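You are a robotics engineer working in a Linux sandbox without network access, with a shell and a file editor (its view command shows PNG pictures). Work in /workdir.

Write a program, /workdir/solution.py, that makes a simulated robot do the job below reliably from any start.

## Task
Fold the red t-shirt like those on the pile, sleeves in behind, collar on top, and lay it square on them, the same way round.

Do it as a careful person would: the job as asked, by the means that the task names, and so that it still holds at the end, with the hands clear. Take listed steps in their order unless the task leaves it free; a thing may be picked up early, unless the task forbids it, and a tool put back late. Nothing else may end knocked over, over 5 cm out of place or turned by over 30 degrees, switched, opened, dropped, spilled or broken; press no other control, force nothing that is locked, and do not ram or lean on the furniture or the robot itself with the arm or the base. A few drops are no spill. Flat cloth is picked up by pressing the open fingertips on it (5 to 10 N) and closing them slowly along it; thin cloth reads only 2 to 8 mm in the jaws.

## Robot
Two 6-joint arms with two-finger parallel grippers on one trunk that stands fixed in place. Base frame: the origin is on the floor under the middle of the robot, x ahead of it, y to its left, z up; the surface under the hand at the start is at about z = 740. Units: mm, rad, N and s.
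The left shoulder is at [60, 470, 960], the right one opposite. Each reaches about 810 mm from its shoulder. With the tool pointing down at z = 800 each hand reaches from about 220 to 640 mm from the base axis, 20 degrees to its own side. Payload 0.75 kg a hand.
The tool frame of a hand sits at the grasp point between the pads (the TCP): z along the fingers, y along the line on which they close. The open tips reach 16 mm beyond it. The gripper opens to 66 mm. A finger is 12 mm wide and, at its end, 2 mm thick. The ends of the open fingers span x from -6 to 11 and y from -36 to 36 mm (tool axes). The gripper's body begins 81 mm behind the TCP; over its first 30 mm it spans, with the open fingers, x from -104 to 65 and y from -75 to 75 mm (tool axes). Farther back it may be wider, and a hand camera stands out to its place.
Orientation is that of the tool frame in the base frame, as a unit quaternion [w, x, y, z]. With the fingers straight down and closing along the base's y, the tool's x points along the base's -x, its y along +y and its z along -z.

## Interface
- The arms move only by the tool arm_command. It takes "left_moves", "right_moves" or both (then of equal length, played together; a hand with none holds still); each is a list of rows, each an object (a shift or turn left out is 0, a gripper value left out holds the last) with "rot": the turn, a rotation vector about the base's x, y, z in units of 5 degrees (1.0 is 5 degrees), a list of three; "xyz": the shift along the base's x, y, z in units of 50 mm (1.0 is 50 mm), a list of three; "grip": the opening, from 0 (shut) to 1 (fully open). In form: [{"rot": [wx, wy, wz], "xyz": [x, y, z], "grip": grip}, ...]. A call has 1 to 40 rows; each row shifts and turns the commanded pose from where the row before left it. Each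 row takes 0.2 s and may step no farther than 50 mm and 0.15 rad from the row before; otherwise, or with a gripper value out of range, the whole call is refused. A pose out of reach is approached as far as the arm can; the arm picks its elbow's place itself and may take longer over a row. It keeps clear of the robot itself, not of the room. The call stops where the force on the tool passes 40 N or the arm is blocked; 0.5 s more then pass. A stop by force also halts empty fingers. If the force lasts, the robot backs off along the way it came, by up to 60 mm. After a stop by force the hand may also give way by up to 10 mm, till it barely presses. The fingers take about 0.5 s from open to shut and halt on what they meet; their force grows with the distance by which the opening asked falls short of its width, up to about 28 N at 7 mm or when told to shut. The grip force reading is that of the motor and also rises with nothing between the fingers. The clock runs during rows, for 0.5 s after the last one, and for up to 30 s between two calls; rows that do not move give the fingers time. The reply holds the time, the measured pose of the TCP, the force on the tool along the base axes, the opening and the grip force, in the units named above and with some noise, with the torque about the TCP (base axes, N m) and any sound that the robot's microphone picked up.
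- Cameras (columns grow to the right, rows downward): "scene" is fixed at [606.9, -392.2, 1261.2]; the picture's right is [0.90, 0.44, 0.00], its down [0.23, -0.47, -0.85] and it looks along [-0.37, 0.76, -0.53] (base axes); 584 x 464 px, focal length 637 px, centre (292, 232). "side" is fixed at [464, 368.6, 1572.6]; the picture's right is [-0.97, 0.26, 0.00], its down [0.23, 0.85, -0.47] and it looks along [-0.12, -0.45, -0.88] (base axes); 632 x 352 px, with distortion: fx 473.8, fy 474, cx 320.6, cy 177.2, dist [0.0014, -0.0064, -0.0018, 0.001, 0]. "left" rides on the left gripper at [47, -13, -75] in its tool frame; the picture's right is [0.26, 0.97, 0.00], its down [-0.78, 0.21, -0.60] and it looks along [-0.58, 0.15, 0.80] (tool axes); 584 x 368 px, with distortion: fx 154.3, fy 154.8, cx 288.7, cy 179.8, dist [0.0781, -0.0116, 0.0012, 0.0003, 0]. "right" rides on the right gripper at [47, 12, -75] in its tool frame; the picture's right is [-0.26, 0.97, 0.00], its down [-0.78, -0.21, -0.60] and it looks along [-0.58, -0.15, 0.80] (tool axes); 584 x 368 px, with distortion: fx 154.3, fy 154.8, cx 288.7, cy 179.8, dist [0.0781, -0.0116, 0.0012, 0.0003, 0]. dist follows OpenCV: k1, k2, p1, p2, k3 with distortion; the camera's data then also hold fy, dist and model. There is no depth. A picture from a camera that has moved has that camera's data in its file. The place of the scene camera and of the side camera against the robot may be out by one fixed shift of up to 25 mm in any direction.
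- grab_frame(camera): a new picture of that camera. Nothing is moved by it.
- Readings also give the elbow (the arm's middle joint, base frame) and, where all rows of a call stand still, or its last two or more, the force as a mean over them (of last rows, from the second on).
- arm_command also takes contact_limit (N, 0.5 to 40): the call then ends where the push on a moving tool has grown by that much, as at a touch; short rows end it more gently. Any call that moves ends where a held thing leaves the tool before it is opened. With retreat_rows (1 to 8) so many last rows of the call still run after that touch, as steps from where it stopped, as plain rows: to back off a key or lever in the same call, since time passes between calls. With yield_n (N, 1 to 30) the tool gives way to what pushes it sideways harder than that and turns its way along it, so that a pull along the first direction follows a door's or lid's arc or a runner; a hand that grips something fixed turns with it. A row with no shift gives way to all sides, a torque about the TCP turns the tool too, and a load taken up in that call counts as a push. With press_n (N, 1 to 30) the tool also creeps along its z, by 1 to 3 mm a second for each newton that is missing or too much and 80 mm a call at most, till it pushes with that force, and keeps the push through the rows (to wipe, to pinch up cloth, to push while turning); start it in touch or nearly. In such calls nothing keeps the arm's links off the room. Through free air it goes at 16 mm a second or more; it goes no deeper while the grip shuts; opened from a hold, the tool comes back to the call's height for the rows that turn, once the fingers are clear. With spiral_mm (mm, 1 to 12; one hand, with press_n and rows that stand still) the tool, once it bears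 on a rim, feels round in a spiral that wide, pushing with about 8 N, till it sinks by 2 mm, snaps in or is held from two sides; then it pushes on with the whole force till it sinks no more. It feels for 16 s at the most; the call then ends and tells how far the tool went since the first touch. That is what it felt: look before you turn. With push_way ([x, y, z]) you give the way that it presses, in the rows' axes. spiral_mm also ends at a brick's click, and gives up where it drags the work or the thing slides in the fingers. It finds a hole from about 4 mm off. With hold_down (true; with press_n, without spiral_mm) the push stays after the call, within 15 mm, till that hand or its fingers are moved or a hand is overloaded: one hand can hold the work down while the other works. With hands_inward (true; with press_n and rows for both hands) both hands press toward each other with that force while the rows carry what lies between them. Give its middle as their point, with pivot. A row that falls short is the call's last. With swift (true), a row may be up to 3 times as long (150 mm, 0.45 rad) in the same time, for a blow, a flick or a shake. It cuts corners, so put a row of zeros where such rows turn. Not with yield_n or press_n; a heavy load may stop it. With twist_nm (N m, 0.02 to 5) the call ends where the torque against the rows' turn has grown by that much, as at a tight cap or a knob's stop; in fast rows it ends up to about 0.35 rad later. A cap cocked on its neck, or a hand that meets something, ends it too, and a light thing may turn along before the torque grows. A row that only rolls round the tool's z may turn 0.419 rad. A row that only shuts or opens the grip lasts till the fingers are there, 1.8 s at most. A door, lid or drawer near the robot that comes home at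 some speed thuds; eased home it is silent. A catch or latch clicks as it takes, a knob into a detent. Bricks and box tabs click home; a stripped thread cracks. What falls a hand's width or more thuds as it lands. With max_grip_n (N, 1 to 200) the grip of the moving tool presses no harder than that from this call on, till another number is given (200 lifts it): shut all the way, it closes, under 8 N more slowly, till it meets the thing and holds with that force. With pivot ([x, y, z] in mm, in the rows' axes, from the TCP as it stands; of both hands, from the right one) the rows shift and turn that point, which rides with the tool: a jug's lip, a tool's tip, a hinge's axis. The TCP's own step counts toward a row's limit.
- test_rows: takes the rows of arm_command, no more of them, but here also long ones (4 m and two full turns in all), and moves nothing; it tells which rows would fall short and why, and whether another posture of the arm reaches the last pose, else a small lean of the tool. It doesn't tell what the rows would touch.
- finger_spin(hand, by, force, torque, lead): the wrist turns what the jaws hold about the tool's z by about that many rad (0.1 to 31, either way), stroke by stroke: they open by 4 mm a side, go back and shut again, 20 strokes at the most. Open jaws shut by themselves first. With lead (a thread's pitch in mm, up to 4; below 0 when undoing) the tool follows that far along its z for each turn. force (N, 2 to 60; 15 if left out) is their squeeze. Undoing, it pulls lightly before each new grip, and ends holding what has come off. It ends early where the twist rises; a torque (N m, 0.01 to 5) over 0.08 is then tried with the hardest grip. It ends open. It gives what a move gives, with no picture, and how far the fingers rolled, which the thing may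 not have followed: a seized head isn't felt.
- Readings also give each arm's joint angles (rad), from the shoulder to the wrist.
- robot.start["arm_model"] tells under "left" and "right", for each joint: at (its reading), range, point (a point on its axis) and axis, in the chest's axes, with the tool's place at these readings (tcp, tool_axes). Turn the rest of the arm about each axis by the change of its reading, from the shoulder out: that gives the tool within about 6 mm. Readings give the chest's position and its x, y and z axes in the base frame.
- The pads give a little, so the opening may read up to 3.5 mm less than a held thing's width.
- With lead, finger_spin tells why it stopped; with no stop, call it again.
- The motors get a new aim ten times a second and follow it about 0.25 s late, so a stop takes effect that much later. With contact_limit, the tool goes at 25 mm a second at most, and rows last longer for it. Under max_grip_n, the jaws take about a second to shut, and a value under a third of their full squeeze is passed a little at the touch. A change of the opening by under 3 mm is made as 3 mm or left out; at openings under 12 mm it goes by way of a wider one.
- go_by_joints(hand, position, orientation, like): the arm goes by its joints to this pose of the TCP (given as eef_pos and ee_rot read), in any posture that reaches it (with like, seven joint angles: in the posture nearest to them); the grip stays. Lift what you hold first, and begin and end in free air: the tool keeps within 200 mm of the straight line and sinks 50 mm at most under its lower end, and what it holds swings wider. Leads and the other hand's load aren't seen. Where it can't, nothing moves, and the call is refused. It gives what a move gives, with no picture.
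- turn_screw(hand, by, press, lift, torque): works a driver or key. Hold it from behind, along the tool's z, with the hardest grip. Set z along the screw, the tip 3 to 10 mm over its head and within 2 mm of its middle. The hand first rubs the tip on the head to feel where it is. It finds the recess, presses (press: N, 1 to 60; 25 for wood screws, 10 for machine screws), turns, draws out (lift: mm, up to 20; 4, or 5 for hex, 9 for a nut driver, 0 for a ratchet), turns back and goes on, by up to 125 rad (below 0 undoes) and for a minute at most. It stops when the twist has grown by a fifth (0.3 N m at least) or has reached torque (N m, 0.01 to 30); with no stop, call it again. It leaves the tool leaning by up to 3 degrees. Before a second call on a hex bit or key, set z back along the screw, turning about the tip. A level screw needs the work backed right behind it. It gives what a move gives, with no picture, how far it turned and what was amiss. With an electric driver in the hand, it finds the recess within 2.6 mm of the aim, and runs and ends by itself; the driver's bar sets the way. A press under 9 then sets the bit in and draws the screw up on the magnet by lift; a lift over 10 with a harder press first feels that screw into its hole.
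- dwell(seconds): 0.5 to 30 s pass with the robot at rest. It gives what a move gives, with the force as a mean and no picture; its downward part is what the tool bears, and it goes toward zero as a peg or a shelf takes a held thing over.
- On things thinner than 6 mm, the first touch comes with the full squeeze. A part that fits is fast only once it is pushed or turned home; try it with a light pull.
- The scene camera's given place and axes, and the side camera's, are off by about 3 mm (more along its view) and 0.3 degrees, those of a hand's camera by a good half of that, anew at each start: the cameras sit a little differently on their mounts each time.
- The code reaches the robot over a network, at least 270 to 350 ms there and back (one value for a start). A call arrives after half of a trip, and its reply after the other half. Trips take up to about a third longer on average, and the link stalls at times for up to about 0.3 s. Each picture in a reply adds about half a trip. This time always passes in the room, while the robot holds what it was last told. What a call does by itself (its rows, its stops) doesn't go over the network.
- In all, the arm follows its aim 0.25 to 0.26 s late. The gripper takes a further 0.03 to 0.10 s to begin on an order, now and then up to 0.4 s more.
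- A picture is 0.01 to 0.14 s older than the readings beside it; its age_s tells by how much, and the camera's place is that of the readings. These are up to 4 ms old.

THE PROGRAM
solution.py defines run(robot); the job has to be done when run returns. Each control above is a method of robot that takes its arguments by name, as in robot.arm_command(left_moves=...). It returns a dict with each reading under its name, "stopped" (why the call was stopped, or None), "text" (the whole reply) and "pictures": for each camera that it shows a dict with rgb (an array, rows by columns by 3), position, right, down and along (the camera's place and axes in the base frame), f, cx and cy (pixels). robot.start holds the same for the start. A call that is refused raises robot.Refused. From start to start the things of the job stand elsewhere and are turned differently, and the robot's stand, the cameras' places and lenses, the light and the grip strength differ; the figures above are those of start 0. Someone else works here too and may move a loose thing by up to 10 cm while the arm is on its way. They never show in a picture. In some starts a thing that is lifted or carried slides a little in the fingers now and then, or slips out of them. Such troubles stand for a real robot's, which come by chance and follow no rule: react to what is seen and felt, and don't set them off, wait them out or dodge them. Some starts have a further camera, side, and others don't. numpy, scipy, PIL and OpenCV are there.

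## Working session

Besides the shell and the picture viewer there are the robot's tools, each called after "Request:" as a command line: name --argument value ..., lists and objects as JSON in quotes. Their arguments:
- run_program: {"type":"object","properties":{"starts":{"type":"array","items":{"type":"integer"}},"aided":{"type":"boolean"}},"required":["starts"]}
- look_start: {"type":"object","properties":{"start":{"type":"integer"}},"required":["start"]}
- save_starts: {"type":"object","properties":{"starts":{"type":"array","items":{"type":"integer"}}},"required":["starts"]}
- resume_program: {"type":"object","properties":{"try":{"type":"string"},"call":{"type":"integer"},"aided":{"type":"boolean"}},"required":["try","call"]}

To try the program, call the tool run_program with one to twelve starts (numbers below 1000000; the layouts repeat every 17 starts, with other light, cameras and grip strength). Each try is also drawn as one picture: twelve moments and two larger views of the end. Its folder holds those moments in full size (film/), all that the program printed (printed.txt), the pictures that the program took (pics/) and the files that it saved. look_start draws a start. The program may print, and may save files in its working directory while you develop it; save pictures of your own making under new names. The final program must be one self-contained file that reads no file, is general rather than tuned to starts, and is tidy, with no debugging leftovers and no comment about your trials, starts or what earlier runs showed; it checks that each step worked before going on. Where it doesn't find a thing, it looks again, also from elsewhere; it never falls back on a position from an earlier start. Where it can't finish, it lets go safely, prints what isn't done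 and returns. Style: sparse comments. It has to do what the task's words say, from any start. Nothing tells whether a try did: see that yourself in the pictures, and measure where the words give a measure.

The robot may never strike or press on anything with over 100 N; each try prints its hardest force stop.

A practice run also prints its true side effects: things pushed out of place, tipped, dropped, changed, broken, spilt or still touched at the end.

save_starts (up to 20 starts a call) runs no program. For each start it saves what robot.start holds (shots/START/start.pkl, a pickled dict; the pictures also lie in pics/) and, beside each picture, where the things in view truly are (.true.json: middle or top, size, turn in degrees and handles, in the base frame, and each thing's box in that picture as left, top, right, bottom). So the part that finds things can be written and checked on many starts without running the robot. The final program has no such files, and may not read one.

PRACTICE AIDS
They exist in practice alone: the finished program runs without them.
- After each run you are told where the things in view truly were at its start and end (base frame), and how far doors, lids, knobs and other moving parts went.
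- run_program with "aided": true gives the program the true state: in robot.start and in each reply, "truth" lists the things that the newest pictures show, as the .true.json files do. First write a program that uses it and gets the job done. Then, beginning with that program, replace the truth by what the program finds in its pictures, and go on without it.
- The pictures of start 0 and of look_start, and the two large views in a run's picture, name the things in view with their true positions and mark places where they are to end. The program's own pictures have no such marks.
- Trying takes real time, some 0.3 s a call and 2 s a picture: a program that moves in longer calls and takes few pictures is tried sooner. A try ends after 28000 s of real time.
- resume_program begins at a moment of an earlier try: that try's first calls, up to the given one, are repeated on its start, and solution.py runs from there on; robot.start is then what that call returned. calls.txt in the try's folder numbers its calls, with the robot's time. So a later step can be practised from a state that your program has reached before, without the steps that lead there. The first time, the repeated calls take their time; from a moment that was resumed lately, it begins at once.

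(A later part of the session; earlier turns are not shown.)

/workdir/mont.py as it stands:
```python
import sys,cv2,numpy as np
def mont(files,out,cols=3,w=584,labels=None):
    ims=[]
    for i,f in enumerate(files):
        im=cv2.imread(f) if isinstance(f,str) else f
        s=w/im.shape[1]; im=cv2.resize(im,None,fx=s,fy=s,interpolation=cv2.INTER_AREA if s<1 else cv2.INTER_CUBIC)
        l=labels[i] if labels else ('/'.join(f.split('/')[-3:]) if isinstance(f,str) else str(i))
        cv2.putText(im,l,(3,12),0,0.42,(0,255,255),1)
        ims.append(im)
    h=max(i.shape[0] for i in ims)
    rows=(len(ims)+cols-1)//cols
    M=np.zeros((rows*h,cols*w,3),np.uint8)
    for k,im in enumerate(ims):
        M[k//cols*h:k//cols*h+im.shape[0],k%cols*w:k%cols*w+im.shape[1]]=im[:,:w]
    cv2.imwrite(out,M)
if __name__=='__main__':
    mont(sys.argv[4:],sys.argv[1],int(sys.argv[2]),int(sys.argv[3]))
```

```bash
cd /workdir; cat p_shape.py p_eyes.py
```

```text
# Half of the flat shirt's outline: along from the hem, and across from the centre line.
HALF = np.array([(0, 179), (290, 179), (275, 218), (376, 280), (449, 153), (480, 70), (492, 58), (480, 32),
                 (476, 0)], float)
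MIDDLE = 240.
FOLDED = (230., 205.)
PILE_TOP = TABLE + 42
FLAT = (TABLE + 3,)


def shirt_outline(shape, folds):
    """shape: pose of the middle, where the near end lies, and three half widths of each folded side."""
    sides = []
    for widths, folded in ((shape[4:7], folds > 0), (shape[7:10], folds > 1)):
        side = HALF
        if folded:
            shoulder = np.interp(widths[2], HALF[5:2:-1, 1], HALF[5:2:-1, 0])
            side = np.vstack([np.c_[np.linspace(shape[3], shoulder, 3), widths], HALF[5:]])
        sides.append(side - (MIDDLE, 0))
    return to_base(np.vstack([sides[1] * (1, -1), sides[0][-2::-1]]), shape)


def pile_outline(shape):
    """shape: pose, length, width."""
    a, b = shape[3] / 2, shape[4] / 2
    half = np.array([(-a, b - 12), (0, b), (a - 25, b), (a, b - 15)])
    return to_base(np.vstack([half * (1, -1), half[::-1]]), shape)


def table_outline(t):
    """t: near, far, right and left edge, and the turn."""
    return to_base([(t[0], t[2]), (t[1], t[2]), (t[1], t[3]), (t[0], t[3])], np.array([0, 0, t[4]]))


class Chart:
    """The views merged from above: cloth counts 1, bare table -1, what is unseen 0."""
    CELL = 5.

    def __init__(self, views, table, z):
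        self.corner = table_outline(table).min(0) - 40
        x, y = (np.arange(a, b + 40, self.CELL) for a, b in zip(self.corner, table_outline(table).max(0)))
        self.points = np.dstack(np.meshgrid(x, y, indexing='ij'))
        cloth = sum(v.sample(v.cloth, self.points, z) for v in views)
        bare = sum(v.sample(v.bare, self.points, z) for v in views)
        self.value = ((cloth - bare) / np.maximum(cloth + bare, 1)).astype('f4')
        self.ink = sum(v.sample(v.ink, self.points, z) for v in views) / np.maximum(cloth, 1)

    def fill(self, polygon, size, corner):
        mask = np.zeros(size, 'u1')
        cv2.fillPoly(mask, [np.round((polygon - corner)[:, ::-1] / self.CELL * 8).astype('i4')], 1, shift=3)
        return mask

    def mask(self, polygon):
        return self.fill(polygon, self.value.shape, self.corner)

    def clear(self, polygon):
        self.value[cv2.dilate(self.mask(polygon), disc(7)) > 0] *= 0

    def search(self, outline, shape, turns, radius):
        """The shape, shifted and turned to where it matches best."""
        best, found = -np.inf, shape
        far = np.linalg.norm(self.points - shape[:2], axis=2) > radius
        for turn in turns:
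            polygon = outline(np.r_[0, 0, shape[2] + turn, shape[3:]])
            n = int(np.abs(polygon).max() / self.CELL) + 7
            inside = self.fill(polygon, (2 * n + 1, 2 * n + 1), -n * self.CELL)
            score = cv2.filter2D(self.value, -1, 2. * inside - cv2.dilate(inside, disc(11)),
                                 borderType=cv2.BORDER_CONSTANT)
            score[far] = -np.inf
            k = np.unravel_index(score.argmax(), score.shape)
            if score[k] > best:
                best, found = score[k], np.r_[self.points[k], shape[2] + turn, shape[3:]]
        return found

    def check(self, polygon):
        """The share of the polygon that was seen, the share of that which is cloth, and cloth around it (cm2)."""
        mask = self.mask(polygon)
        inside = self.value[mask > 0]
        seen = np.abs(inside) > .3
        around = cv2.dilate(mask, disc(31)) > cv2.dilate(mask, disc(7))
        return (seen.mean(), (inside > .3).sum() / max(seen.sum(), 1),
                (self.value[around] > .6).sum() * self.CELL ** 2 / 100)


class Eyes:
    """Corrects each picture's pose by the table's edges, and fits outlines to the cloth."""

    def __init__(self):
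        self.mounts = {}
        self.table = None
        self.pile = None

    def adjust(self, views, things, widths, first=False):
        """things: name -> (shape, spread, outline, heights). Returns the fitted shapes."""
        values, priors, terms = {'table': self.table}, {}, []
        if first:
            priors['table'] = self.table, [200, 200, 200, 200, 5]
        for name, (shape, spread, _, _) in things.items():
            values[name], priors[name] = shape, (shape, spread)
        for i, view in enumerate(views):
            on_hand = view.camera in HANDS
            mount = values[view.camera] = self.mounts.setdefault(view.camera, np.zeros(6))
            if first:
                priors[view.camera] = 0, np.repeat([3.5, 2.5] if on_hand else [.25, 12], 3)
            values[i], priors[i] = view.slip - mount, (0, np.repeat([.7, 2] if on_hand else [.03, .3], 3))
            top = table_outline(self.table)
            rim = view.rim[view.miss(view.rim, top, [TABLE - 20]) > view.miss(view.rim, top, [TABLE])]
            terms.append((lambda m, s, t, v=view, r=rim: v.miss(r, table_outline(t), [TABLE], m + s),
                          [view.camera, i, 'table']))
            for name, (shape, _, outline, heights) in things.items():
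                rays = view.edge[np.abs(view.miss(view.edge, outline(shape), heights)) < 45 * view.scale(view.edge)]
                terms.append((lambda m, s, x, v=view, r=rays, o=outline, h=heights: v.miss(r, o(x), h, m + s),
                              [view.camera, i, name]))
        solve(values, priors, terms, widths)
        self.table = values['table']
        for i, view in enumerate(views):
            self.mounts[view.camera] = values[view.camera]
            view.slip = values[view.camera] + values[i]
        return [values[name] for name in things]

    def calibrate(self, views):
        rim = np.vstack([v.land(v.rim, TABLE) for v in views])
        if len(rim) < 60:
            return False
        self.table = np.r_[np.percentile(rim, [6, 94], axis=0).T.ravel(), 0]
        self.adjust(views, {}, [40, 30, 20, 15, 10], first=True)
        self.adjust(views, {}, [10, 6, 4, 3, 2], first=True)
        return True

    def register(self, views):
        for view in views:
            view.slip = self.mounts.get(view.camera, np.zeros(6))
        self.adjust(views, {}, [8, 4, 2])

    def find_shirt(self, views, guess, folds, turn=30, radius=160, first=False):
        """The fitted shape, and Chart.check of it."""
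        heights = FLAT if folds == 0 else (TABLE + 4, TABLE + (9 if folds < 3 else 26))
        outline = lambda shape: shirt_outline(shape, folds)
        chart = Chart(views, self.table, np.mean(heights))
        if self.pile is not None:
            chart.clear(pile_outline(self.pile))
        shape = chart.search(outline, guess, np.arange(-turn, turn + 1, 5), radius)
        spread = [50, 50, 10, 25 if folds == 3 else 3 if folds else .01] + [20] * 6
        shape, = self.adjust(views, {'shirt': (shape, spread, outline, heights)}, [16, 12, 8, 6, 4, 3, 3], first)
        return shape, chart.check(outline(shape))

    def find_pile(self, views, shirt):
        """The pile's shape, headed to its collar, and Chart.check of it. `shirt` is a polygon to leave out."""
        chart = Chart(views, self.table, PILE_TOP - 15)
        chart.clear(shirt)
        shape = np.r_[0, 0, 0, FOLDED]
        shape = chart.search(pile_outline, shape, np.arange(-90, 90, 6), np.inf)
        # The print runs lengthwise and lies away from the collar.
        chart.ink = Chart(views, self.table, PILE_TOP).ink * chart.mask(pile_outline(shape))
        if chart.ink.sum() < 10:
            return shape, (0, 0, 0)
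        offset = to_own(np.average(chart.points.reshape(-1, 2), 0, chart.ink.ravel()), shape)
        shape[2] = wrap(shape[2] + 90 * np.round(heading(-offset) / 90))
        shape, = self.adjust(views, {'pile': (shape, [50, 50, 10, 8, 8], pile_outline, (TABLE + 10, PILE_TOP - 10))},
                             [8, 5, 4, 3, 2, 2])
        return shape, chart.check(pile_outline(shape))
```

```bash
cd /workdir; cat p_arms.py p_dbg.py var.py
```

```text
SHOULDER = {'left': np.array([60., 470., 960.]), 'right': np.array([60., -470., 960.])}
SIDE = {'left': 1, 'right': -1}
OPEN = 66.


class Unfinished(Exception):
    pass


def pose(p, z, yaw, lean=(0., 0.)):
    """Fingers down and closing across `yaw`; `lean` is the way that they point, in degrees."""
    return np.r_[p[0], p[1], z, yaw, lean]


def rotation(q):
    return (Rot.from_rotvec([q[5], -q[4], 0], degrees=True) * Rot.from_euler('z', q[3], degrees=True)
            * Rot.from_quat([0, 1, 0, 0]))


def stretch(hand, q):
    return np.linalg.norm(q[:3] - rotation(q).apply([0, 0, 200]) - SHOULDER[hand])


def in_reach(hand, q):
    """The pose, leaned outward as far as the arm needs it."""
    q = q.copy()
    while stretch(hand, q) > 592 and np.hypot(*q[4:]) < 50:
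        q[4:] += way(heading(q[:3] - SHOULDER[hand]))
    return q


class Arms:
    def __init__(self, robot):
        self.robot = robot
        self.reply = robot.start
        self.aim = {h: self.read(h) for h in HANDS}

    def read(self, hand, near_yaw=0.):
        turn = Rot.from_quat(np.roll(self.reply[hand + '_ee_rot'], -1))
        z = turn.apply(UP)
        lean = np.degrees(np.arctan2(np.hypot(*z[:2]), -z[2])) * way(heading(z))
        rest = turn.inv() * rotation(np.r_[0, 0, 0, near_yaw, lean])
        return np.r_[self.reply[hand + '_eef_pos'], near_yaw + rest.as_rotvec(degrees=True)[2], lean]

    def width(self, hand):
        return self.reply[hand + '_gripper_width']

    def play(self, paths, **options):
        """paths: hand -> list of (pose, opening or None). False if the robot stopped on the way."""
        for first in range(0, max(map(len, paths.values())), 40):
            moves = {}
            for hand, path in paths.items():
                rows = moves[hand + '_moves'] = []
                for q, opening in path[first:first + 40]:
                    turn = rotation(q) * rotation(self.aim[hand]).inv()
                    rows.append({'xyz': ((q - self.aim[hand])[:3] / 50).tolist(),
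                                 'rot': (turn.as_rotvec(degrees=True) / 5).tolist()})
                    if opening is not None:
                        rows[-1]['grip'] = float(opening / OPEN)
                    self.aim[hand] = q
            self.reply = self.robot.arm_command(**moves, **options)
            trace_move(self, paths)
            if self.reply.get('stopped'):
                for hand in paths:
                    self.aim[hand] = self.read(hand, self.aim[hand][3])
                return False
        return True

    def move(self, stops, speed=240., opening=None, rest=0, **options):
        """stops: list of {hand: pose}; the hands pass them together, easing in and out."""
        lines = {h: np.array([self.aim[h]] + [in_reach(h, s[h]) for s in stops]) for h in stops[0]}
        legs = np.max([np.maximum(np.linalg.norm(d[:, :3], axis=1) / speed, np.linalg.norm(d[:, 3:], axis=1) / 40)
                       for d in (np.diff(line, axis=0) for line in lines.values())], 0)
        clock = np.r_[0, np.cumsum(legs + 1e-4)]
        count = int(np.ceil(clock[-1] / .2)) + 2
        pace = np.minimum(np.minimum(np.arange(count), np.arange(count)[::-1]) + .5, 2)
        times = np.r_[np.cumsum(pace) / pace.sum(), np.ones(rest)] * clock[-1]
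        return self.play({h: [(np.array([np.interp(t, clock, c) for c in line.T]), opening) for t in times]
                          for h, line in lines.items()}, **options)

    def shifted(self, hands, shift):
        return {h: self.aim[h] + np.r_[shift, 0, 0, 0] for h in hands}

    def travel(self, goal, opening=None, rest=0):
        """Through free air, clear of the pile."""
        high = lambda q, z: np.r_[q[:2], max(q[2], z), q[3:]]
        stops = [{h: high(self.aim[h], TABLE + 115) for h in goal}, {h: high(goal[h], TABLE + 115) for h in goal}, goal]
        for _ in range(2):
            if self.move(stops, opening=opening, rest=rest):
                return
        raise Unfinished('the arm is blocked on its way')

    def settle(self):
        """Presses and stops shift the robot's aim; at rest in free air it is where the hand is."""
        for hand in HANDS:
            now = self.read(hand, self.aim[hand][3])
            if np.linalg.norm((now - self.aim[hand])[:3]) > 7:
                self.aim[hand][:3] = now[:3]

    def let_go(self, hands, opening=26.):
        self.play({h: [(self.aim[h] + np.r_[0, 0, dz, 0, 0, 0], opening) for dz in (.5, 1, 1)] for h in hands})
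        self.move([self.shifted(hands, 70 * UP)])


import time,sys
np.set_printoptions(suppress=True,precision=1,linewidth=220)
def LOG(*a):
    with open('log.txt','a') as f: print(*a,file=f)
T=dict(inset=40,line=80,span=125,press=6,op=46.,w1=(103,98),w2=(100,95),utop=448,uhem=22,f1=(150,20),f2=(135,0),taut=4,h=180,low=18,
       cut=248,xin=34,xtaut=2,xop=52.,xleast=1.5,xspeed=160,xlay=((505,238,38),(420,205,32),(345,140,25),(295,52,12)),
       scoop=(40,-12,35,40),pre=0,H=100,end=0,endlean=20,endz=36)
T0=time.time()
STARTX={452:0,339:1,375:2,387:3,386:5,404:7,349:8,382:9,446:11,422:12,354:13,447:14,352:15,431:16}
def startno(robot):
    x,y,z=robot.start['left_eef_pos']
    if int(x)==364: return 4 if y<300 else 6
    if int(x)==452 and y<350: return 10
    return STARTX.get(int(x),-1)
def trace_start(robot):
    n=startno(robot);T.update(VAR.get(n,{}));LOG('LAYOUT',n,VAR.get(n,{}),'cams',list(robot.start['pictures']))
def trace_move(A,paths):
    r=A.reply;f=sys._getframe(2)
    while f.f_code.co_name in('move','play','travel'): f=f.f_back
    s=f"  {f.f_code.co_name:12s} t={r['clock']} real={time.time()-T0:.0f} {r.get('stopped') or ''}"
    for h in paths:
        q=A.read(h,A.aim[h][3]);s+=f" | {h[0]} {q[:3]} e{(q-A.aim[h])[:3]} Fz {r[h+'_ft_force'][2]} w {r[h+'_gripper_width']} {r[h+'_finger_force']}"
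    LOG(s)
def trace_snap(J,cams=('side','scene')):
    for c in cams:
        if c in J.robot.start['pictures']: r=J.robot.grab_frame(camera=c)
    for t in r.get('truth') or []:
        LOG('  TRUTH',{k:v for k,v in t.items() if k not in('box','lies_open','size','tilt','foot_top_z')})
_vi=View.__init__
def _vinit(s,c,p,pivot=None): _vi(s,c,p,pivot);s.rgb=np.asarray(p['rgb'])[...,::-1].copy()
View.__init__=_vinit
NP=[0]
def merged(views,polys,c,z,name,r=300,s=1.):
    if views[0] is None: return
    X,Y=np.meshgrid(np.arange(c[0]+r,c[0]-r,-s),np.arange(c[1]+r,c[1]-r,-s),indexing='ij');P=np.dstack([X,Y]).astype(float);acc=0;w=1e-9
    for v in views:
        k=v.sample(cv2.erode(cv2.dilate(v.cloth|v.bare,disc(5)),disc(7)),P,z)+1e-4*v.sample(np.ones_like(v.cloth),P,z)
        k=(k*(abs(v.origin[2]-z)/np.linalg.norm(np.dstack([P,0*X+z])-v.origin,axis=2))**12*(1 if v.camera in HANDS else .3))[...,None];acc=acc+k*v.sample(v.rgb,P,z);w=w+k
    im=(acc/w).astype('u1')
    for p in polys: cv2.polylines(im,[np.c_[(c[1]+r-p[:,1])/s,(c[0]+r-p[:,0])/s].astype('i4')],True,(0,255,0))
    cv2.imwrite(f'm{NP[0]:02d}_{name}.png',im);NP[0]+=1
def trace_shirt(J,tag,*q):
    if J.folds==3: merged(sys._getframe(1).f_locals['views'],[shirt_outline(J.shirt,3)],J.bundle()[0],765,'f3',180,.75)
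    else: merged(sys._getframe(1).f_locals['views'],[shirt_outline(J.shirt,J.folds)],J.shirt,745,f'f{J.folds}',300,1.25)
    LOG('SHIRT',tag,J.folds,J.shirt,np.round(q,2).tolist(),J.bundle() if J.folds==3 else '','table',J.eyes.table);trace_snap(J,('side',))
def trace_pile(J,pile,*q): LOG('PILE',pile,np.round(q,2).tolist())
def trace_end(J):
    V=J.shoot(J.pile_looks()[0])+J.shoot(J.pile_looks()[1]);J.eyes.register(V);merged(V[:1],[pile_outline(J.eyes.pile)],J.eyes.pile,797,'end',180,.75)
    J.arms.travel({'left':pose((400,150),1000,0)});trace_snap(J)


VAR={0:dict(),1:dict(pre=285),2:dict(scoop=(25,-10,25,42)),3:dict(scoop=(10,-7,-7,50)),
     4:dict(xin=22,xtaut=5),5:dict(xin=28,xop=62.,pre=285,scoop=(25,-10,25,42)),6:dict(w1=(103,92),w2=(100,90),cut=240),7:dict(xin=40,xop=62.,scoop=(10,-7,-7,50),pre=285),
     8:dict(taut=8,H=80),9:dict(inset=60,span=150,endlean=10),11:dict(op=36.,H=120),12:dict(xspeed=100,cut=256)}
```

```bash
cd /workdir; cat p_job.py
```

```text
PRESS = TABLE + 10
TOUCH = TABLE + 18
LOOKS = ({'left': pose((430, 420), 1130, -90, (0, -25)), 'right': pose((400, -250), 1130, 90, (0, 25))},
         {'left': pose((400, 330), 1150, 0, (0, -8)), 'right': pose((350, -170), 1130, 0, (8, 8))},
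         {'left': pose((480, 330), 1080, -60, (5, -10)), 'right': pose((430, -200), 1080, 60, (10, 15))})


class Job:
    def __init__(self, robot):
        self.robot = robot
        self.arms = Arms(robot)
        self.eyes = Eyes()
        self.shirt = None
        self.folds = 0

    def shoot(self, poses):
        self.arms.travel(poses, opening=0., rest=4)
        self.arms.settle()
        views = []
        for camera in list(poses) + ['scene']:
            pivot = self.arms.read(camera)[:3] if camera in HANDS else None
            views.append(View(camera, self.robot.grab_frame(camera=camera)['pictures'][camera], pivot))
        return views

    def pile_looks(self):
        x, y = (450, 550) if self.eyes.pile is None else self.eyes.pile[:2]
        return [{'left': pose((x + dx, y - dy), z, yaw)} for dx, dy, z, yaw in
                ((0, 30, 1130, 0), (10, 110, 1080, 40), (-40, 0, 1100, -20))]

    def survey(self):
        """Finds the table, the flat shirt and the pile."""
        views = self.shoot({**LOOKS[0], **self.pile_looks()[0]})
        for poses in LOOKS:
            views += self.shoot(poses)[:2]
            if not self.eyes.calibrate(views):
                continue
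            self.shirt, (seen, match, _) = self.eyes.find_shirt(views, np.r_[0, 0, 0, 0, [100.] * 6], 0, 180, np.inf, True)
            if seen > .8 and match > .9:
                trace_shirt(self, 'survey', seen, match, _)
                return self.locate_pile(views)
        raise Unfinished('no shirt is seen lying flat')

    def locate_pile(self, views=()):
        views = list(views)
        for k in range(0 if views else 1, 4):
            if k:
                more = self.shoot(self.pile_looks()[k - 1])
                self.eyes.register(more)
                views += more
            pile, (seen, match, _) = self.eyes.find_pile(views, shirt_outline(self.shirt, self.folds))
            trace_pile(self, pile, seen, match)
            if match > .85:
                self.eyes.pile = pile
                if seen > .93 or k == 3:
                    return
        raise Unfinished('the pile is not seen')

    def locate_shirt(self, guess, folds, order=(0, 1, 2)):
        """True if the shirt lies as it should after so many folds."""
        views = []
        for k in order:
            more = self.shoot(LOOKS[k])
            self.eyes.register(more)
            views += more
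            self.shirt, (seen, match, spill) = self.eyes.find_shirt(views, guess, folds)
            self.folds = folds
            trace_shirt(self, 'look', seen, match, spill)
            if seen > .9 and match > .93 and spill < 25:
                return True
        return match > .8

    def press_points(self, goal, span):
        """A spot on the cloth for each hand that stays in its reach all the way to the goal."""
        grid = np.mgrid[-220:221:10, -160:161:10].reshape(2, -1).T.astype(float)
        grid = grid[outside(to_base(grid, self.shirt), shirt_outline(self.shirt, self.folds)) < -T['inset']]
        halfway = (self.shirt[:3] + goal) / 2
        points = {}
        for hand in HANDS:
            far = np.max([np.linalg.norm(to_base(grid, p) - SHOULDER[hand][:2], axis=1)
                          for p in (self.shirt, halfway, goal)], 0)
            wish = SIDE[hand] * span * way(T['line'] - halfway[2])
            points[hand] = grid[np.argmin(np.linalg.norm(grid - wish, axis=1) + 3 * np.maximum(far - 590, 0))]
        return points

    def slide(self, goal, points, yaws, opening, speed=130.):
        """Presses the fingertips on the cloth and carries it over the table."""
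        start = self.shirt[:3]

        def hands(t, z):
            p = start + t * (goal - start) + np.sin(np.pi * t) * np.array([12 if self.folds == 0 else 0, 8, 0])
            return {h: pose(to_base(points[h], p), z, yaws[h] + (t - .5) * (goal - start)[2]) for h in points}

        self.arms.travel(hands(0, TABLE + 90), opening)
        if self.arms.move([hands(0, PRESS)], 200):
            self.arms.move([hands(t, PRESS) for t in np.linspace(0, 1, 9)[1:]], speed)
        self.arms.move([self.arms.shifted(points, 90 * UP)], 200)

    def arrange(self, goal, span, yaws, opening, order):
        """Brings the shirt to where both hands can work on it."""
        for attempt in range(5):
            turn = wrap(goal[2] - self.shirt[2])
            if abs(turn) < 9 and (np.abs(goal[:2] - self.shirt[:2]) < (35, 25)).all():
                return
            step = np.r_[goal[:2], self.shirt[2] + np.clip(turn * 1.05, -105, 105)]
            self.slide(step, self.press_points(step, span), yaws, opening)
            if not self.locate_shirt(np.r_[step, self.shirt[3:]], self.folds, order):
                raise Unfinished('the shirt has rumpled')
        raise Unfinished('the shirt does not slide')

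    def pinch(self, spots, opening, least):
        """Pinches the cloth up at these poses, again where a hand got less than `least`."""
        arms = self.arms
        arms.travel({h: q + np.r_[0, 0, 75, 0, 0, 0] for h, q in spots.items()}, opening)
        hands = list(spots)
        for attempt in range(4):
            arms.move([{h: spots[h] for h in hands}], 200, opening)
            closing = np.r_[np.linspace(opening, 0, 6)[1:], 0, 0, 0]
            arms.play({h: [(arms.aim[h], w) for w in closing] for h in hands},
                      press_n=T['press'] + attempt, push_way=[0, 0, -1])
            hands = [h for h in hands if arms.width(h) < (least if attempt < 2 else 1.5)]
            if not hands:
                return
            opening = min(opening + 10, OPEN)
            arms.move([arms.shifted(hands, 8 * UP)], 100, 12.)
            arms.move([arms.shifted(hands, 35 * UP)], 100, 26.)
            arms.move([arms.shifted(hands, 0 * UP)], 100, opening)
        raise Unfinished('the fingers get no hold of the cloth')

    def holding(self, hands):
        return all(self.arms.width(h) > 1.2 for h in hands)

    def fold_side(self, side):
        """Lifts the shirt along the fold line till side and sleeve hang, and lays it down over them."""
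        hem, top = T['w1'] if side > 0 else T['w2']
        ends = to_base([(T['utop'] - MIDDLE, side * top), (T['uhem'] - MIDDLE, side * hem)], self.shirt)
        along = heading(ends[0] - ends[1])
        out = side * way(along + 90)
        back, over = T['f1'] if side > 0 else T['f2']

        def hands(s, z, taut=T['taut']):
            return {h: pose(p + s * out + SIDE[h] * taut * way(along), z, along - 90 - 90 * SIDE[h])
                    for h, p in zip(HANDS, ends)}

        self.pinch(hands(0, PRESS, 0), T['op'], 1.5)
        height = T['h']
        self.arms.move([hands(-back * a, TOUCH + height * b) for a, b in ((.08, .33), (.4, .76), (1, 1))], 200)
        self.arms.move([hands(-back * .6, TOUCH + height * .52), hands(over * .3 - back * .25, TOUCH + height * .21),
                        hands(over, TOUCH + T['low'])], 160)
        self.arms.let_go(HANDS)
        guess = self.shirt.copy()
        guess[:2] += (over + 10) * out
        guess[slice(4, 7) if side > 0 else slice(7, 10)] = np.linspace(hem, top, 3)
        if not self.locate_shirt(guess, self.folds + 1):
            raise Unfinished('a side is not folded in')

    def fold_across(self):
        """Lifts the strip by its middle and lays it down, the hem half first."""
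        s = self.shirt
        middle = to_base((T['cut'] - MIDDLE, (s[5] - s[8]) / 2), s)
        half = (s[5] + s[8]) / 2 - T['xin']
        splay = np.interp(half, [45, 55, 65, 84], [24, 19, 14, 10])

        def hands(p, z, turn, lean, taut=T['xtaut']):
            return {h: pose(p + SIDE[h] * (half + taut) * way(turn + 90), z, turn + 90 * SIDE[h],
                            lean * way(turn) - SIDE[h] * splay * way(turn + 90)) for h in HANDS}

        self.pinch(hands(middle, PRESS, s[2], 0, 0), T['xop'], T['xleast'])
        y = 40
        self.arms.move([hands(middle + (20, 0), TABLE + 120, s[2], 10), hands(middle + (70, 0), TABLE + 210, 0, 25),
                        hands(np.array([585, y]), TABLE + 265, 0, 42)], 200)
        trace_snap(self)
        self.arms.move([hands(np.array([x, y]), TABLE + z, 0, lean) for x, z, lean in T['xlay']], T['xspeed'])
        self.arms.let_go(HANDS)
        guess = s.copy()
        guess[:4] = T['xlay'][-1][0] - 10, y, 0, T['cut']
        if not self.locate_shirt(guess, 3, (1, 0, 2)):
            raise Unfinished('the shirt is not folded in half')

    def bundle(self):
        """The folded shirt's middle and heading, and its half width."""
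        s = self.shirt
        left, right = s[4:7].mean(), s[7:10].mean()
        skew = np.degrees((s[6] - s[9] - s[4] + s[7]) / 2 / (470 - s[3]))
        return np.r_[to_base(((s[3] + 486) / 2 - MIDDLE, (left - right) / 2), s), s[2] + skew], (left + right) / 2

    def scoop(self, edge, turn):
        """Runs the outer fingertip in under the edge and shuts on all layers."""
        across = way(turn + 90)
        lean, first, second, last = T['scoop']

        def hand(depth, opening, z=TABLE - 6):
            q = pose(edge - depth * across, z, turn, -lean * across)
            q[:3] -= rotation(q).apply([0, opening / 2 + 1, 16])
            return q

        self.arms.travel({'left': hand(first, OPEN, TABLE + 80)}, OPEN)
        self.arms.move([{'left': hand(first, OPEN)}], 200)
        rows = [(hand(d, OPEN), OPEN) for d in np.linspace(first, second, 5)]
        rows += [(hand(second + (last - second) * t, OPEN * (1 - t)), OPEN * (1 - t))
                 for t in np.r_[np.linspace(0, 1, 7)[1:], 1, 1, 1]]
        self.arms.play({'left': rows}, press_n=5, push_way=[0, 0, -1])
        return last

    def stack(self):
        """Takes the folded shirt by its edge and draws it up onto the pile."""
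        self.locate_pile()
        pile = self.eyes.pile
        across = way(pile[2] + 90)
        middle, half = self.bundle()
        if T['pre']:
            goal = np.r_[pile[:2] - T['pre'] * across, pile[2]]
            centre = to_own(middle[:2], self.shirt)
            step = np.r_[0, 0, self.shirt[2] + goal[2] - middle[2]]
            step[:2] = goal[:2] - to_base(centre, step)
            self.slide(step, {'left': centre}, {'left': (goal[2] + middle[2]) / 2}, OPEN, 150)
            if not self.locate_shirt(np.r_[step, self.shirt[3:]], 3, (1, 0, 2)):
                raise Unfinished('the folded shirt has come undone')
            middle, half = self.bundle()
        edge = to_base((0, half), middle)
        depth = self.scoop(edge, middle[2])
        trace_snap(self)

        def hand(v, z, lean):
            return {'left': pose(pile[:2] + v * across, z, pile[2], lean * across)}

        lean = T['scoop'][0]
        here = self.arms.aim['left']
        stops = [{'left': here + np.r_[12 * way(middle[2] + 90), 40, 0, 0, 0]}]
        if to_own(here[:2], pile)[1] < -260:
            stops.append(hand(-225, TABLE + 70, -lean * .7))
        self.arms.move(stops + [hand(-135, TOUCH + T['H'], -lean * .5)], 150)
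        trace_snap(self)
        end = half - depth + T['end']
        self.arms.move([hand(-75, TOUCH + T['H'], -lean * .25), hand(end - 80, PILE_TOP + 58, T['endlean'] * .4),
                        hand(end - 35, PILE_TOP + 46, T['endlean'] * .8), hand(end, PILE_TOP + T['endz'], T['endlean'])], 120, rest=1)
        trace_snap(self)
        self.arms.let_go(['left'], 33.)
        trace_end(self)

    def work(self):
        self.survey()
        self.arrange(np.array([445, 75, 89.]), 180, {'left': -90, 'right': 50}, 53., (0, 1, 2))
        self.fold_side(1)
        self.fold_side(-1)
        self.arrange(np.array([438, 50, 0.]), T['span'], {'left': 0, 'right': 0}, 33., (1, 0, 2))
        self.fold_across()
        self.stack()


def run(robot):
    trace_start(robot)
    job = Job(robot)
    try:
        job.work()
    except Unfinished as why:
        print('Not done:', why)
        LOG('NOT DONE', why)
```

```bash
cd /workdir; ls runs; cat stage.py; cat hang.py; cat dry.py; python3 stage.py 009 all f2:0,f2:-1,f3:0,end:0 8 240
```

```text
002_start13
003_start6
004_start11
004_start16
004_start7
005_start11
005_start12
005_start13
005_start16
005_start6
005_start7
006_start10
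006_start11
006_start15
006_start16
006_start6
006_start7
007_start0
007_start1
007_start10
007_start11
007_start12
007_start13
007_start14
007_start15
007_start16
007_start5
007_start6
007_start7
008_start10
009_start0
009_start1
009_start11
009_start12
009_start2
009_start3
009_start4
009_start5
009_start6
009_start7
009_start8
009_start9
import sys,glob,cv2,numpy as np
from mont import mont
# stage.py run starts|all pattern cols width [last]
run,ss,pat,cols,w=sys.argv[1:6]
ds=sorted(glob.glob(f'runs/{int(run):03d}_start*'),key=lambda d:int(d.split('start')[1])) if ss=='all' else [f'runs/{int(run):03d}_start{s}' for s in ss.split(',')]
fs=[]
for d in ds:
    for p in pat.split(','):
        p,*i=p.split(':');g=sorted(glob.glob(f'{d}/m*_{p}.png'))
        if i: fs+=[g[int(i[0])] if g else None]
        else: fs+=g
mont([f or np.zeros((50,50,3),'u1') for f in fs],'v/a.png',int(cols),int(w),labels=[f.split('start')[1][:-4] if f else '' for f in fs])
import sys,glob,re,os
from vis import *
from mont import mont
# pictures taken with the cloth held: those of the fixed cameras that come as a side+scene pair
run,ss,k,x,y,z,r=sys.argv[1:8];ims=[];lab=[]
for s in ss.split(','):
    d=f'runs/{int(run):03d}_start{s}/pics/'
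    P=[f for f in sorted(glob.glob(d+'*_side.png'))[1:] if os.path.exists(d+'%03d_scene.png'%(int(f[-12:-9])+1))]
    for i in k.split(','):
      f=P[int(i)]
      for g in(f,d+'%03d_scene.png'%(int(f[-12:-9])+1)):
        p=load(g);C=np.array([x,y,z],float);u,v=proj(p,C);R=p['f']*float(r)/np.linalg.norm(C-p['position'])
        M=np.array([[R/150,0,u-R],[0,R/150,v-R]],float);ims.append(cv2.warpAffine(p['rgb'][...,::-1].copy(),M,(300,300),flags=cv2.INTER_CUBIC|cv2.WARP_INVERSE_MAP));lab.append(s+' '+g[-13:])
mont(ims,'v/a.png',6,300,lab)
"kinematic dry run with ideal perception"
import sys,kin,pickle,importlib.util,numpy as np,io,contextlib
sp=importlib.util.spec_from_file_location('s','solution.py');m=importlib.util.module_from_spec(sp);sp.loader.exec_module(m)
from t_per import truepile
n=int(sys.argv[1]);st=pickle.load(open(f'shots/{n}/start.pkl','rb'));st['stopped']=None
for h in m.HANDS: st[h+'_gripper_width']=8.
F=kin.Fake(st);pl=truepile(n)[0] if n!=13 else np.array([470,555,15.])
m.LOG=lambda *a:print(*a) if a and 't=' in str(a[0]) else None
m.View=lambda *a:None
F.grab_frame=lambda camera:{'pictures':{camera:None}}
S0=np.array(eval(sys.argv[2]) if len(sys.argv)>2 else [492,129,10.])
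E=m.Eyes;E.calibrate=lambda s,v:True;E.register=lambda s,v:None
E.find_shirt=lambda s,v,g,f,*a:(np.r_[S0,g[3:]] if a else g.copy(),(1,1,0))
E.find_pile=lambda s,v,sh:(np.r_[pl,230,205],(1,1,0))
m.run(F)
```

View /workdir/start0/pics/000_scene.png

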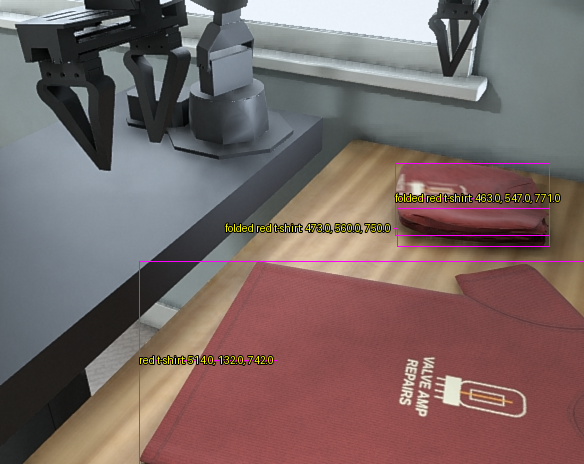

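View /workdir/v/a.png

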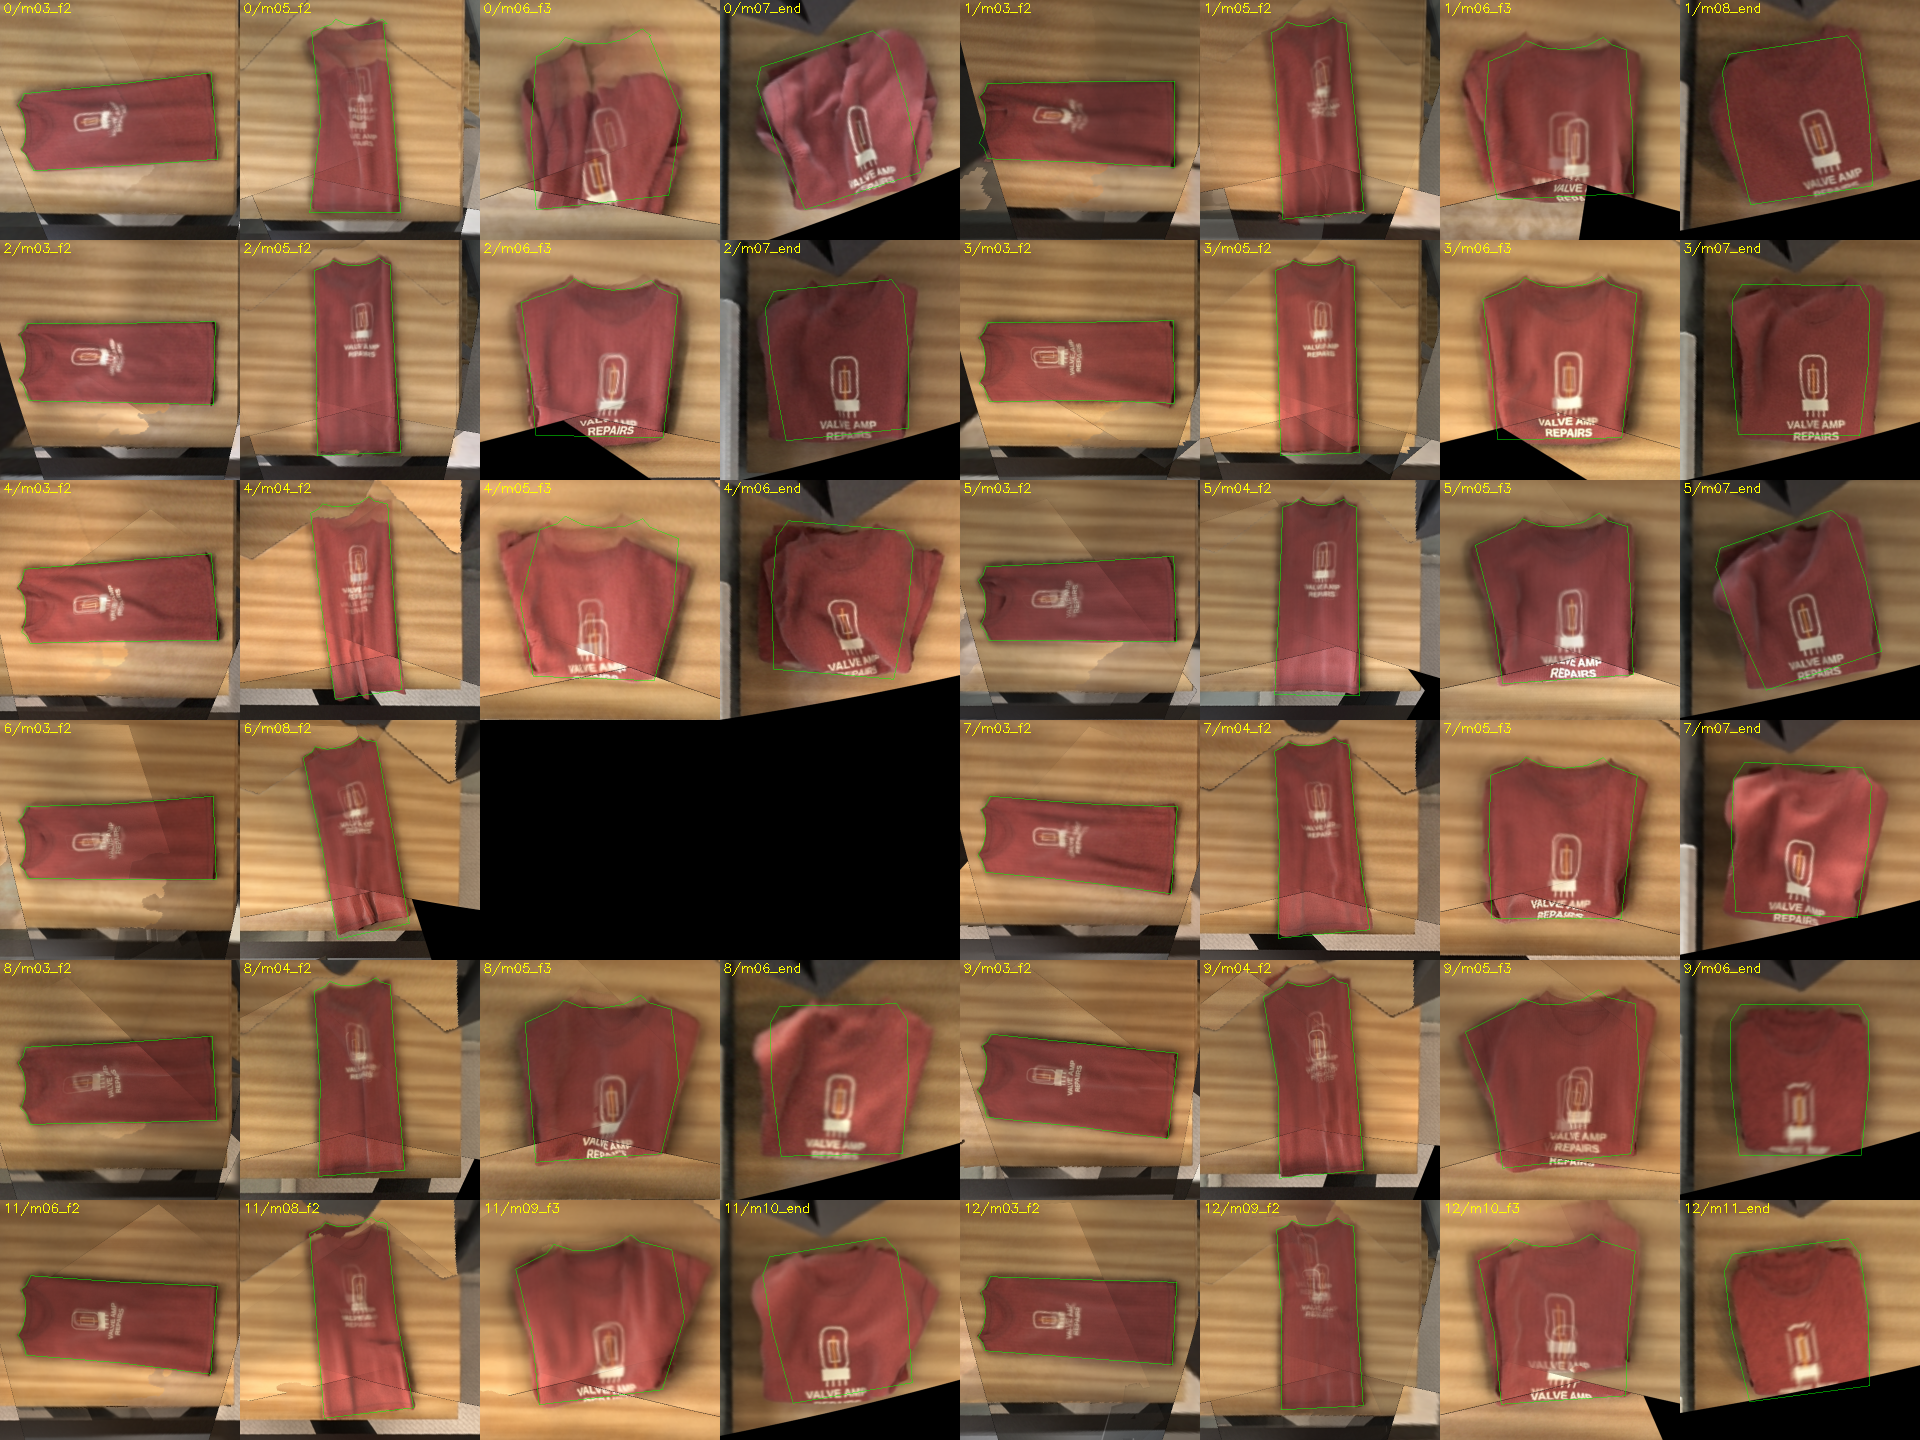

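```bash
cd /workdir; python3 hang.py 009 2,3,7,9,11,4 0 570 40 880 200; ls runs/009_start3 runs/009_start3/film | head -60; grep -h TRUTH runs/009_start3/log.txt | tail -3 | cut -c1-900
```

```text
runs/009_start3:
calls.txt
film
film.png
log.txt
m00_f0.png
m01_f0.png
m02_f1.png
m03_f2.png
m04_f2.png
m05_f2.png
m06_f3.png
m07_end.png
pics
printed.txt
solution.py

runs/009_start3/film:
00_0s.png
01_12s.png
02_28s.png
03_50s.png
04_72s.png
05_91s.png
06_111s.png
07_124s.png
08_146s.png
09_173s.png
10_183s.png
11_199s.png
  TRUTH {'name': 'folded red t-shirt', 'centre': [411.0, 575.0, 771.0], 'yaw': -89.0}
  TRUTH {'name': 'folded red t-shirt', 'centre': [420.0, 578.0, 750.0], 'yaw': -92.0}
  TRUTH {'name': 'red t-shirt', 'centre': [402.0, 560.0, 793.0], 'corners': [[295.0, 655.0, 806.0], [292.0, 462.0, 802.0], [516.0, 442.0, 773.0], [489.0, 680.0, 802.0]], 'top_z': 834.0, 'own_corners': [[502.0, 659.0, 787.0], [503.0, 529.0, 791.0], [476.0, 588.0, 791.0], [459.0, 562.0, 787.0]], 'neck': [528.0, 555.0, 783.0]}
```

View /workdir/v/a.png

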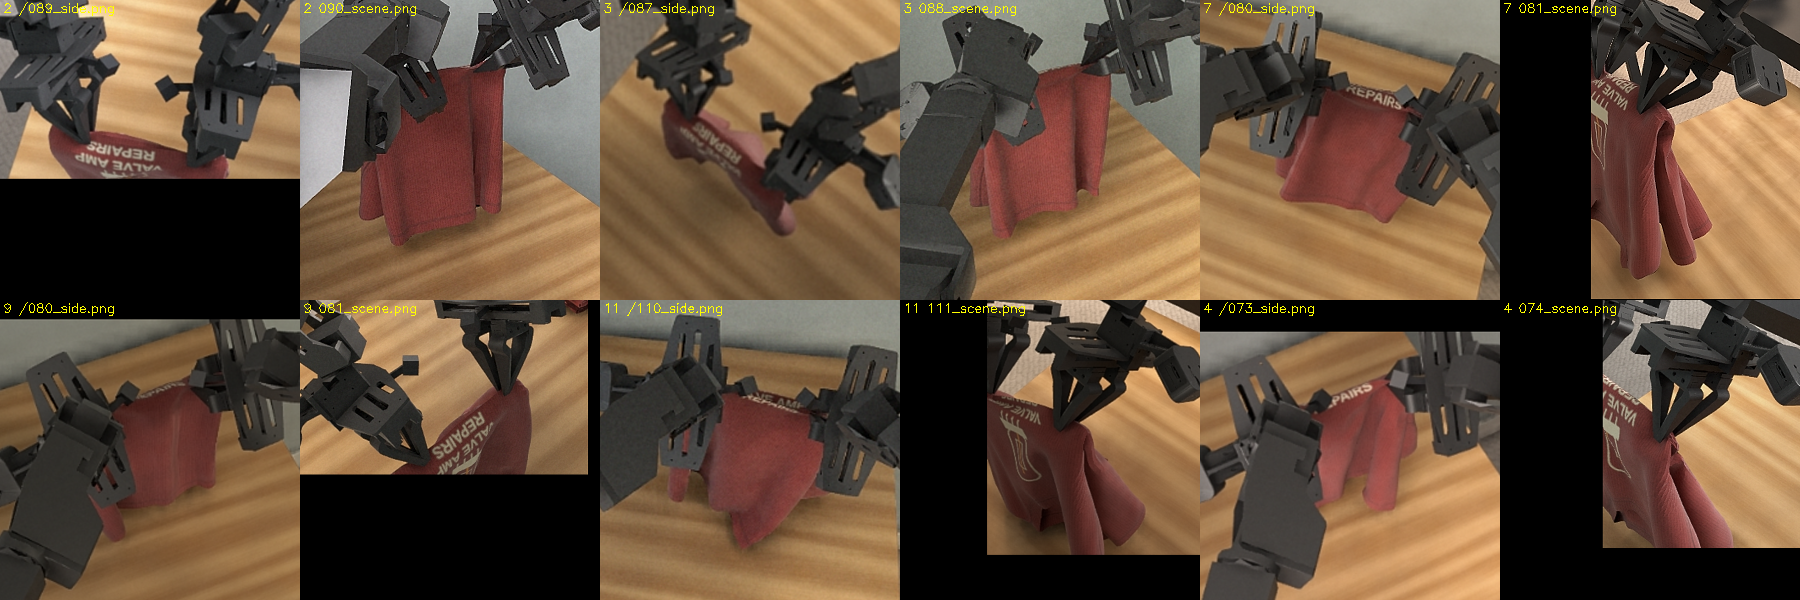

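```bash
cd /workdir; for s in 2 3 7 1 5 8; do grep PILE runs/009_start$s/log.txt | tail -1; done; python3 hang.py 009 2,3,7,1,5,8 2,3,4 450 500 800 230
```

```text
PILE [374.8 579.5   5.7 224.6 208. ] [0.98, 0.97]
PILE [411.1 571.4  -0.7 224.7 206.1] [0.97, 0.98]
PILE [450.7 572.2  -2.7 224.6 206.4] [0.97, 0.98]
PILE [408.8 570.7   8.9 228.3 208.9] [0.96, 0.99]
PILE [502.9 554.7  18.8 224.5 206.8] [0.97, 0.98]
PILE [394.4 550.5   1.3 224.8 205.3] [0.97, 0.98]
```

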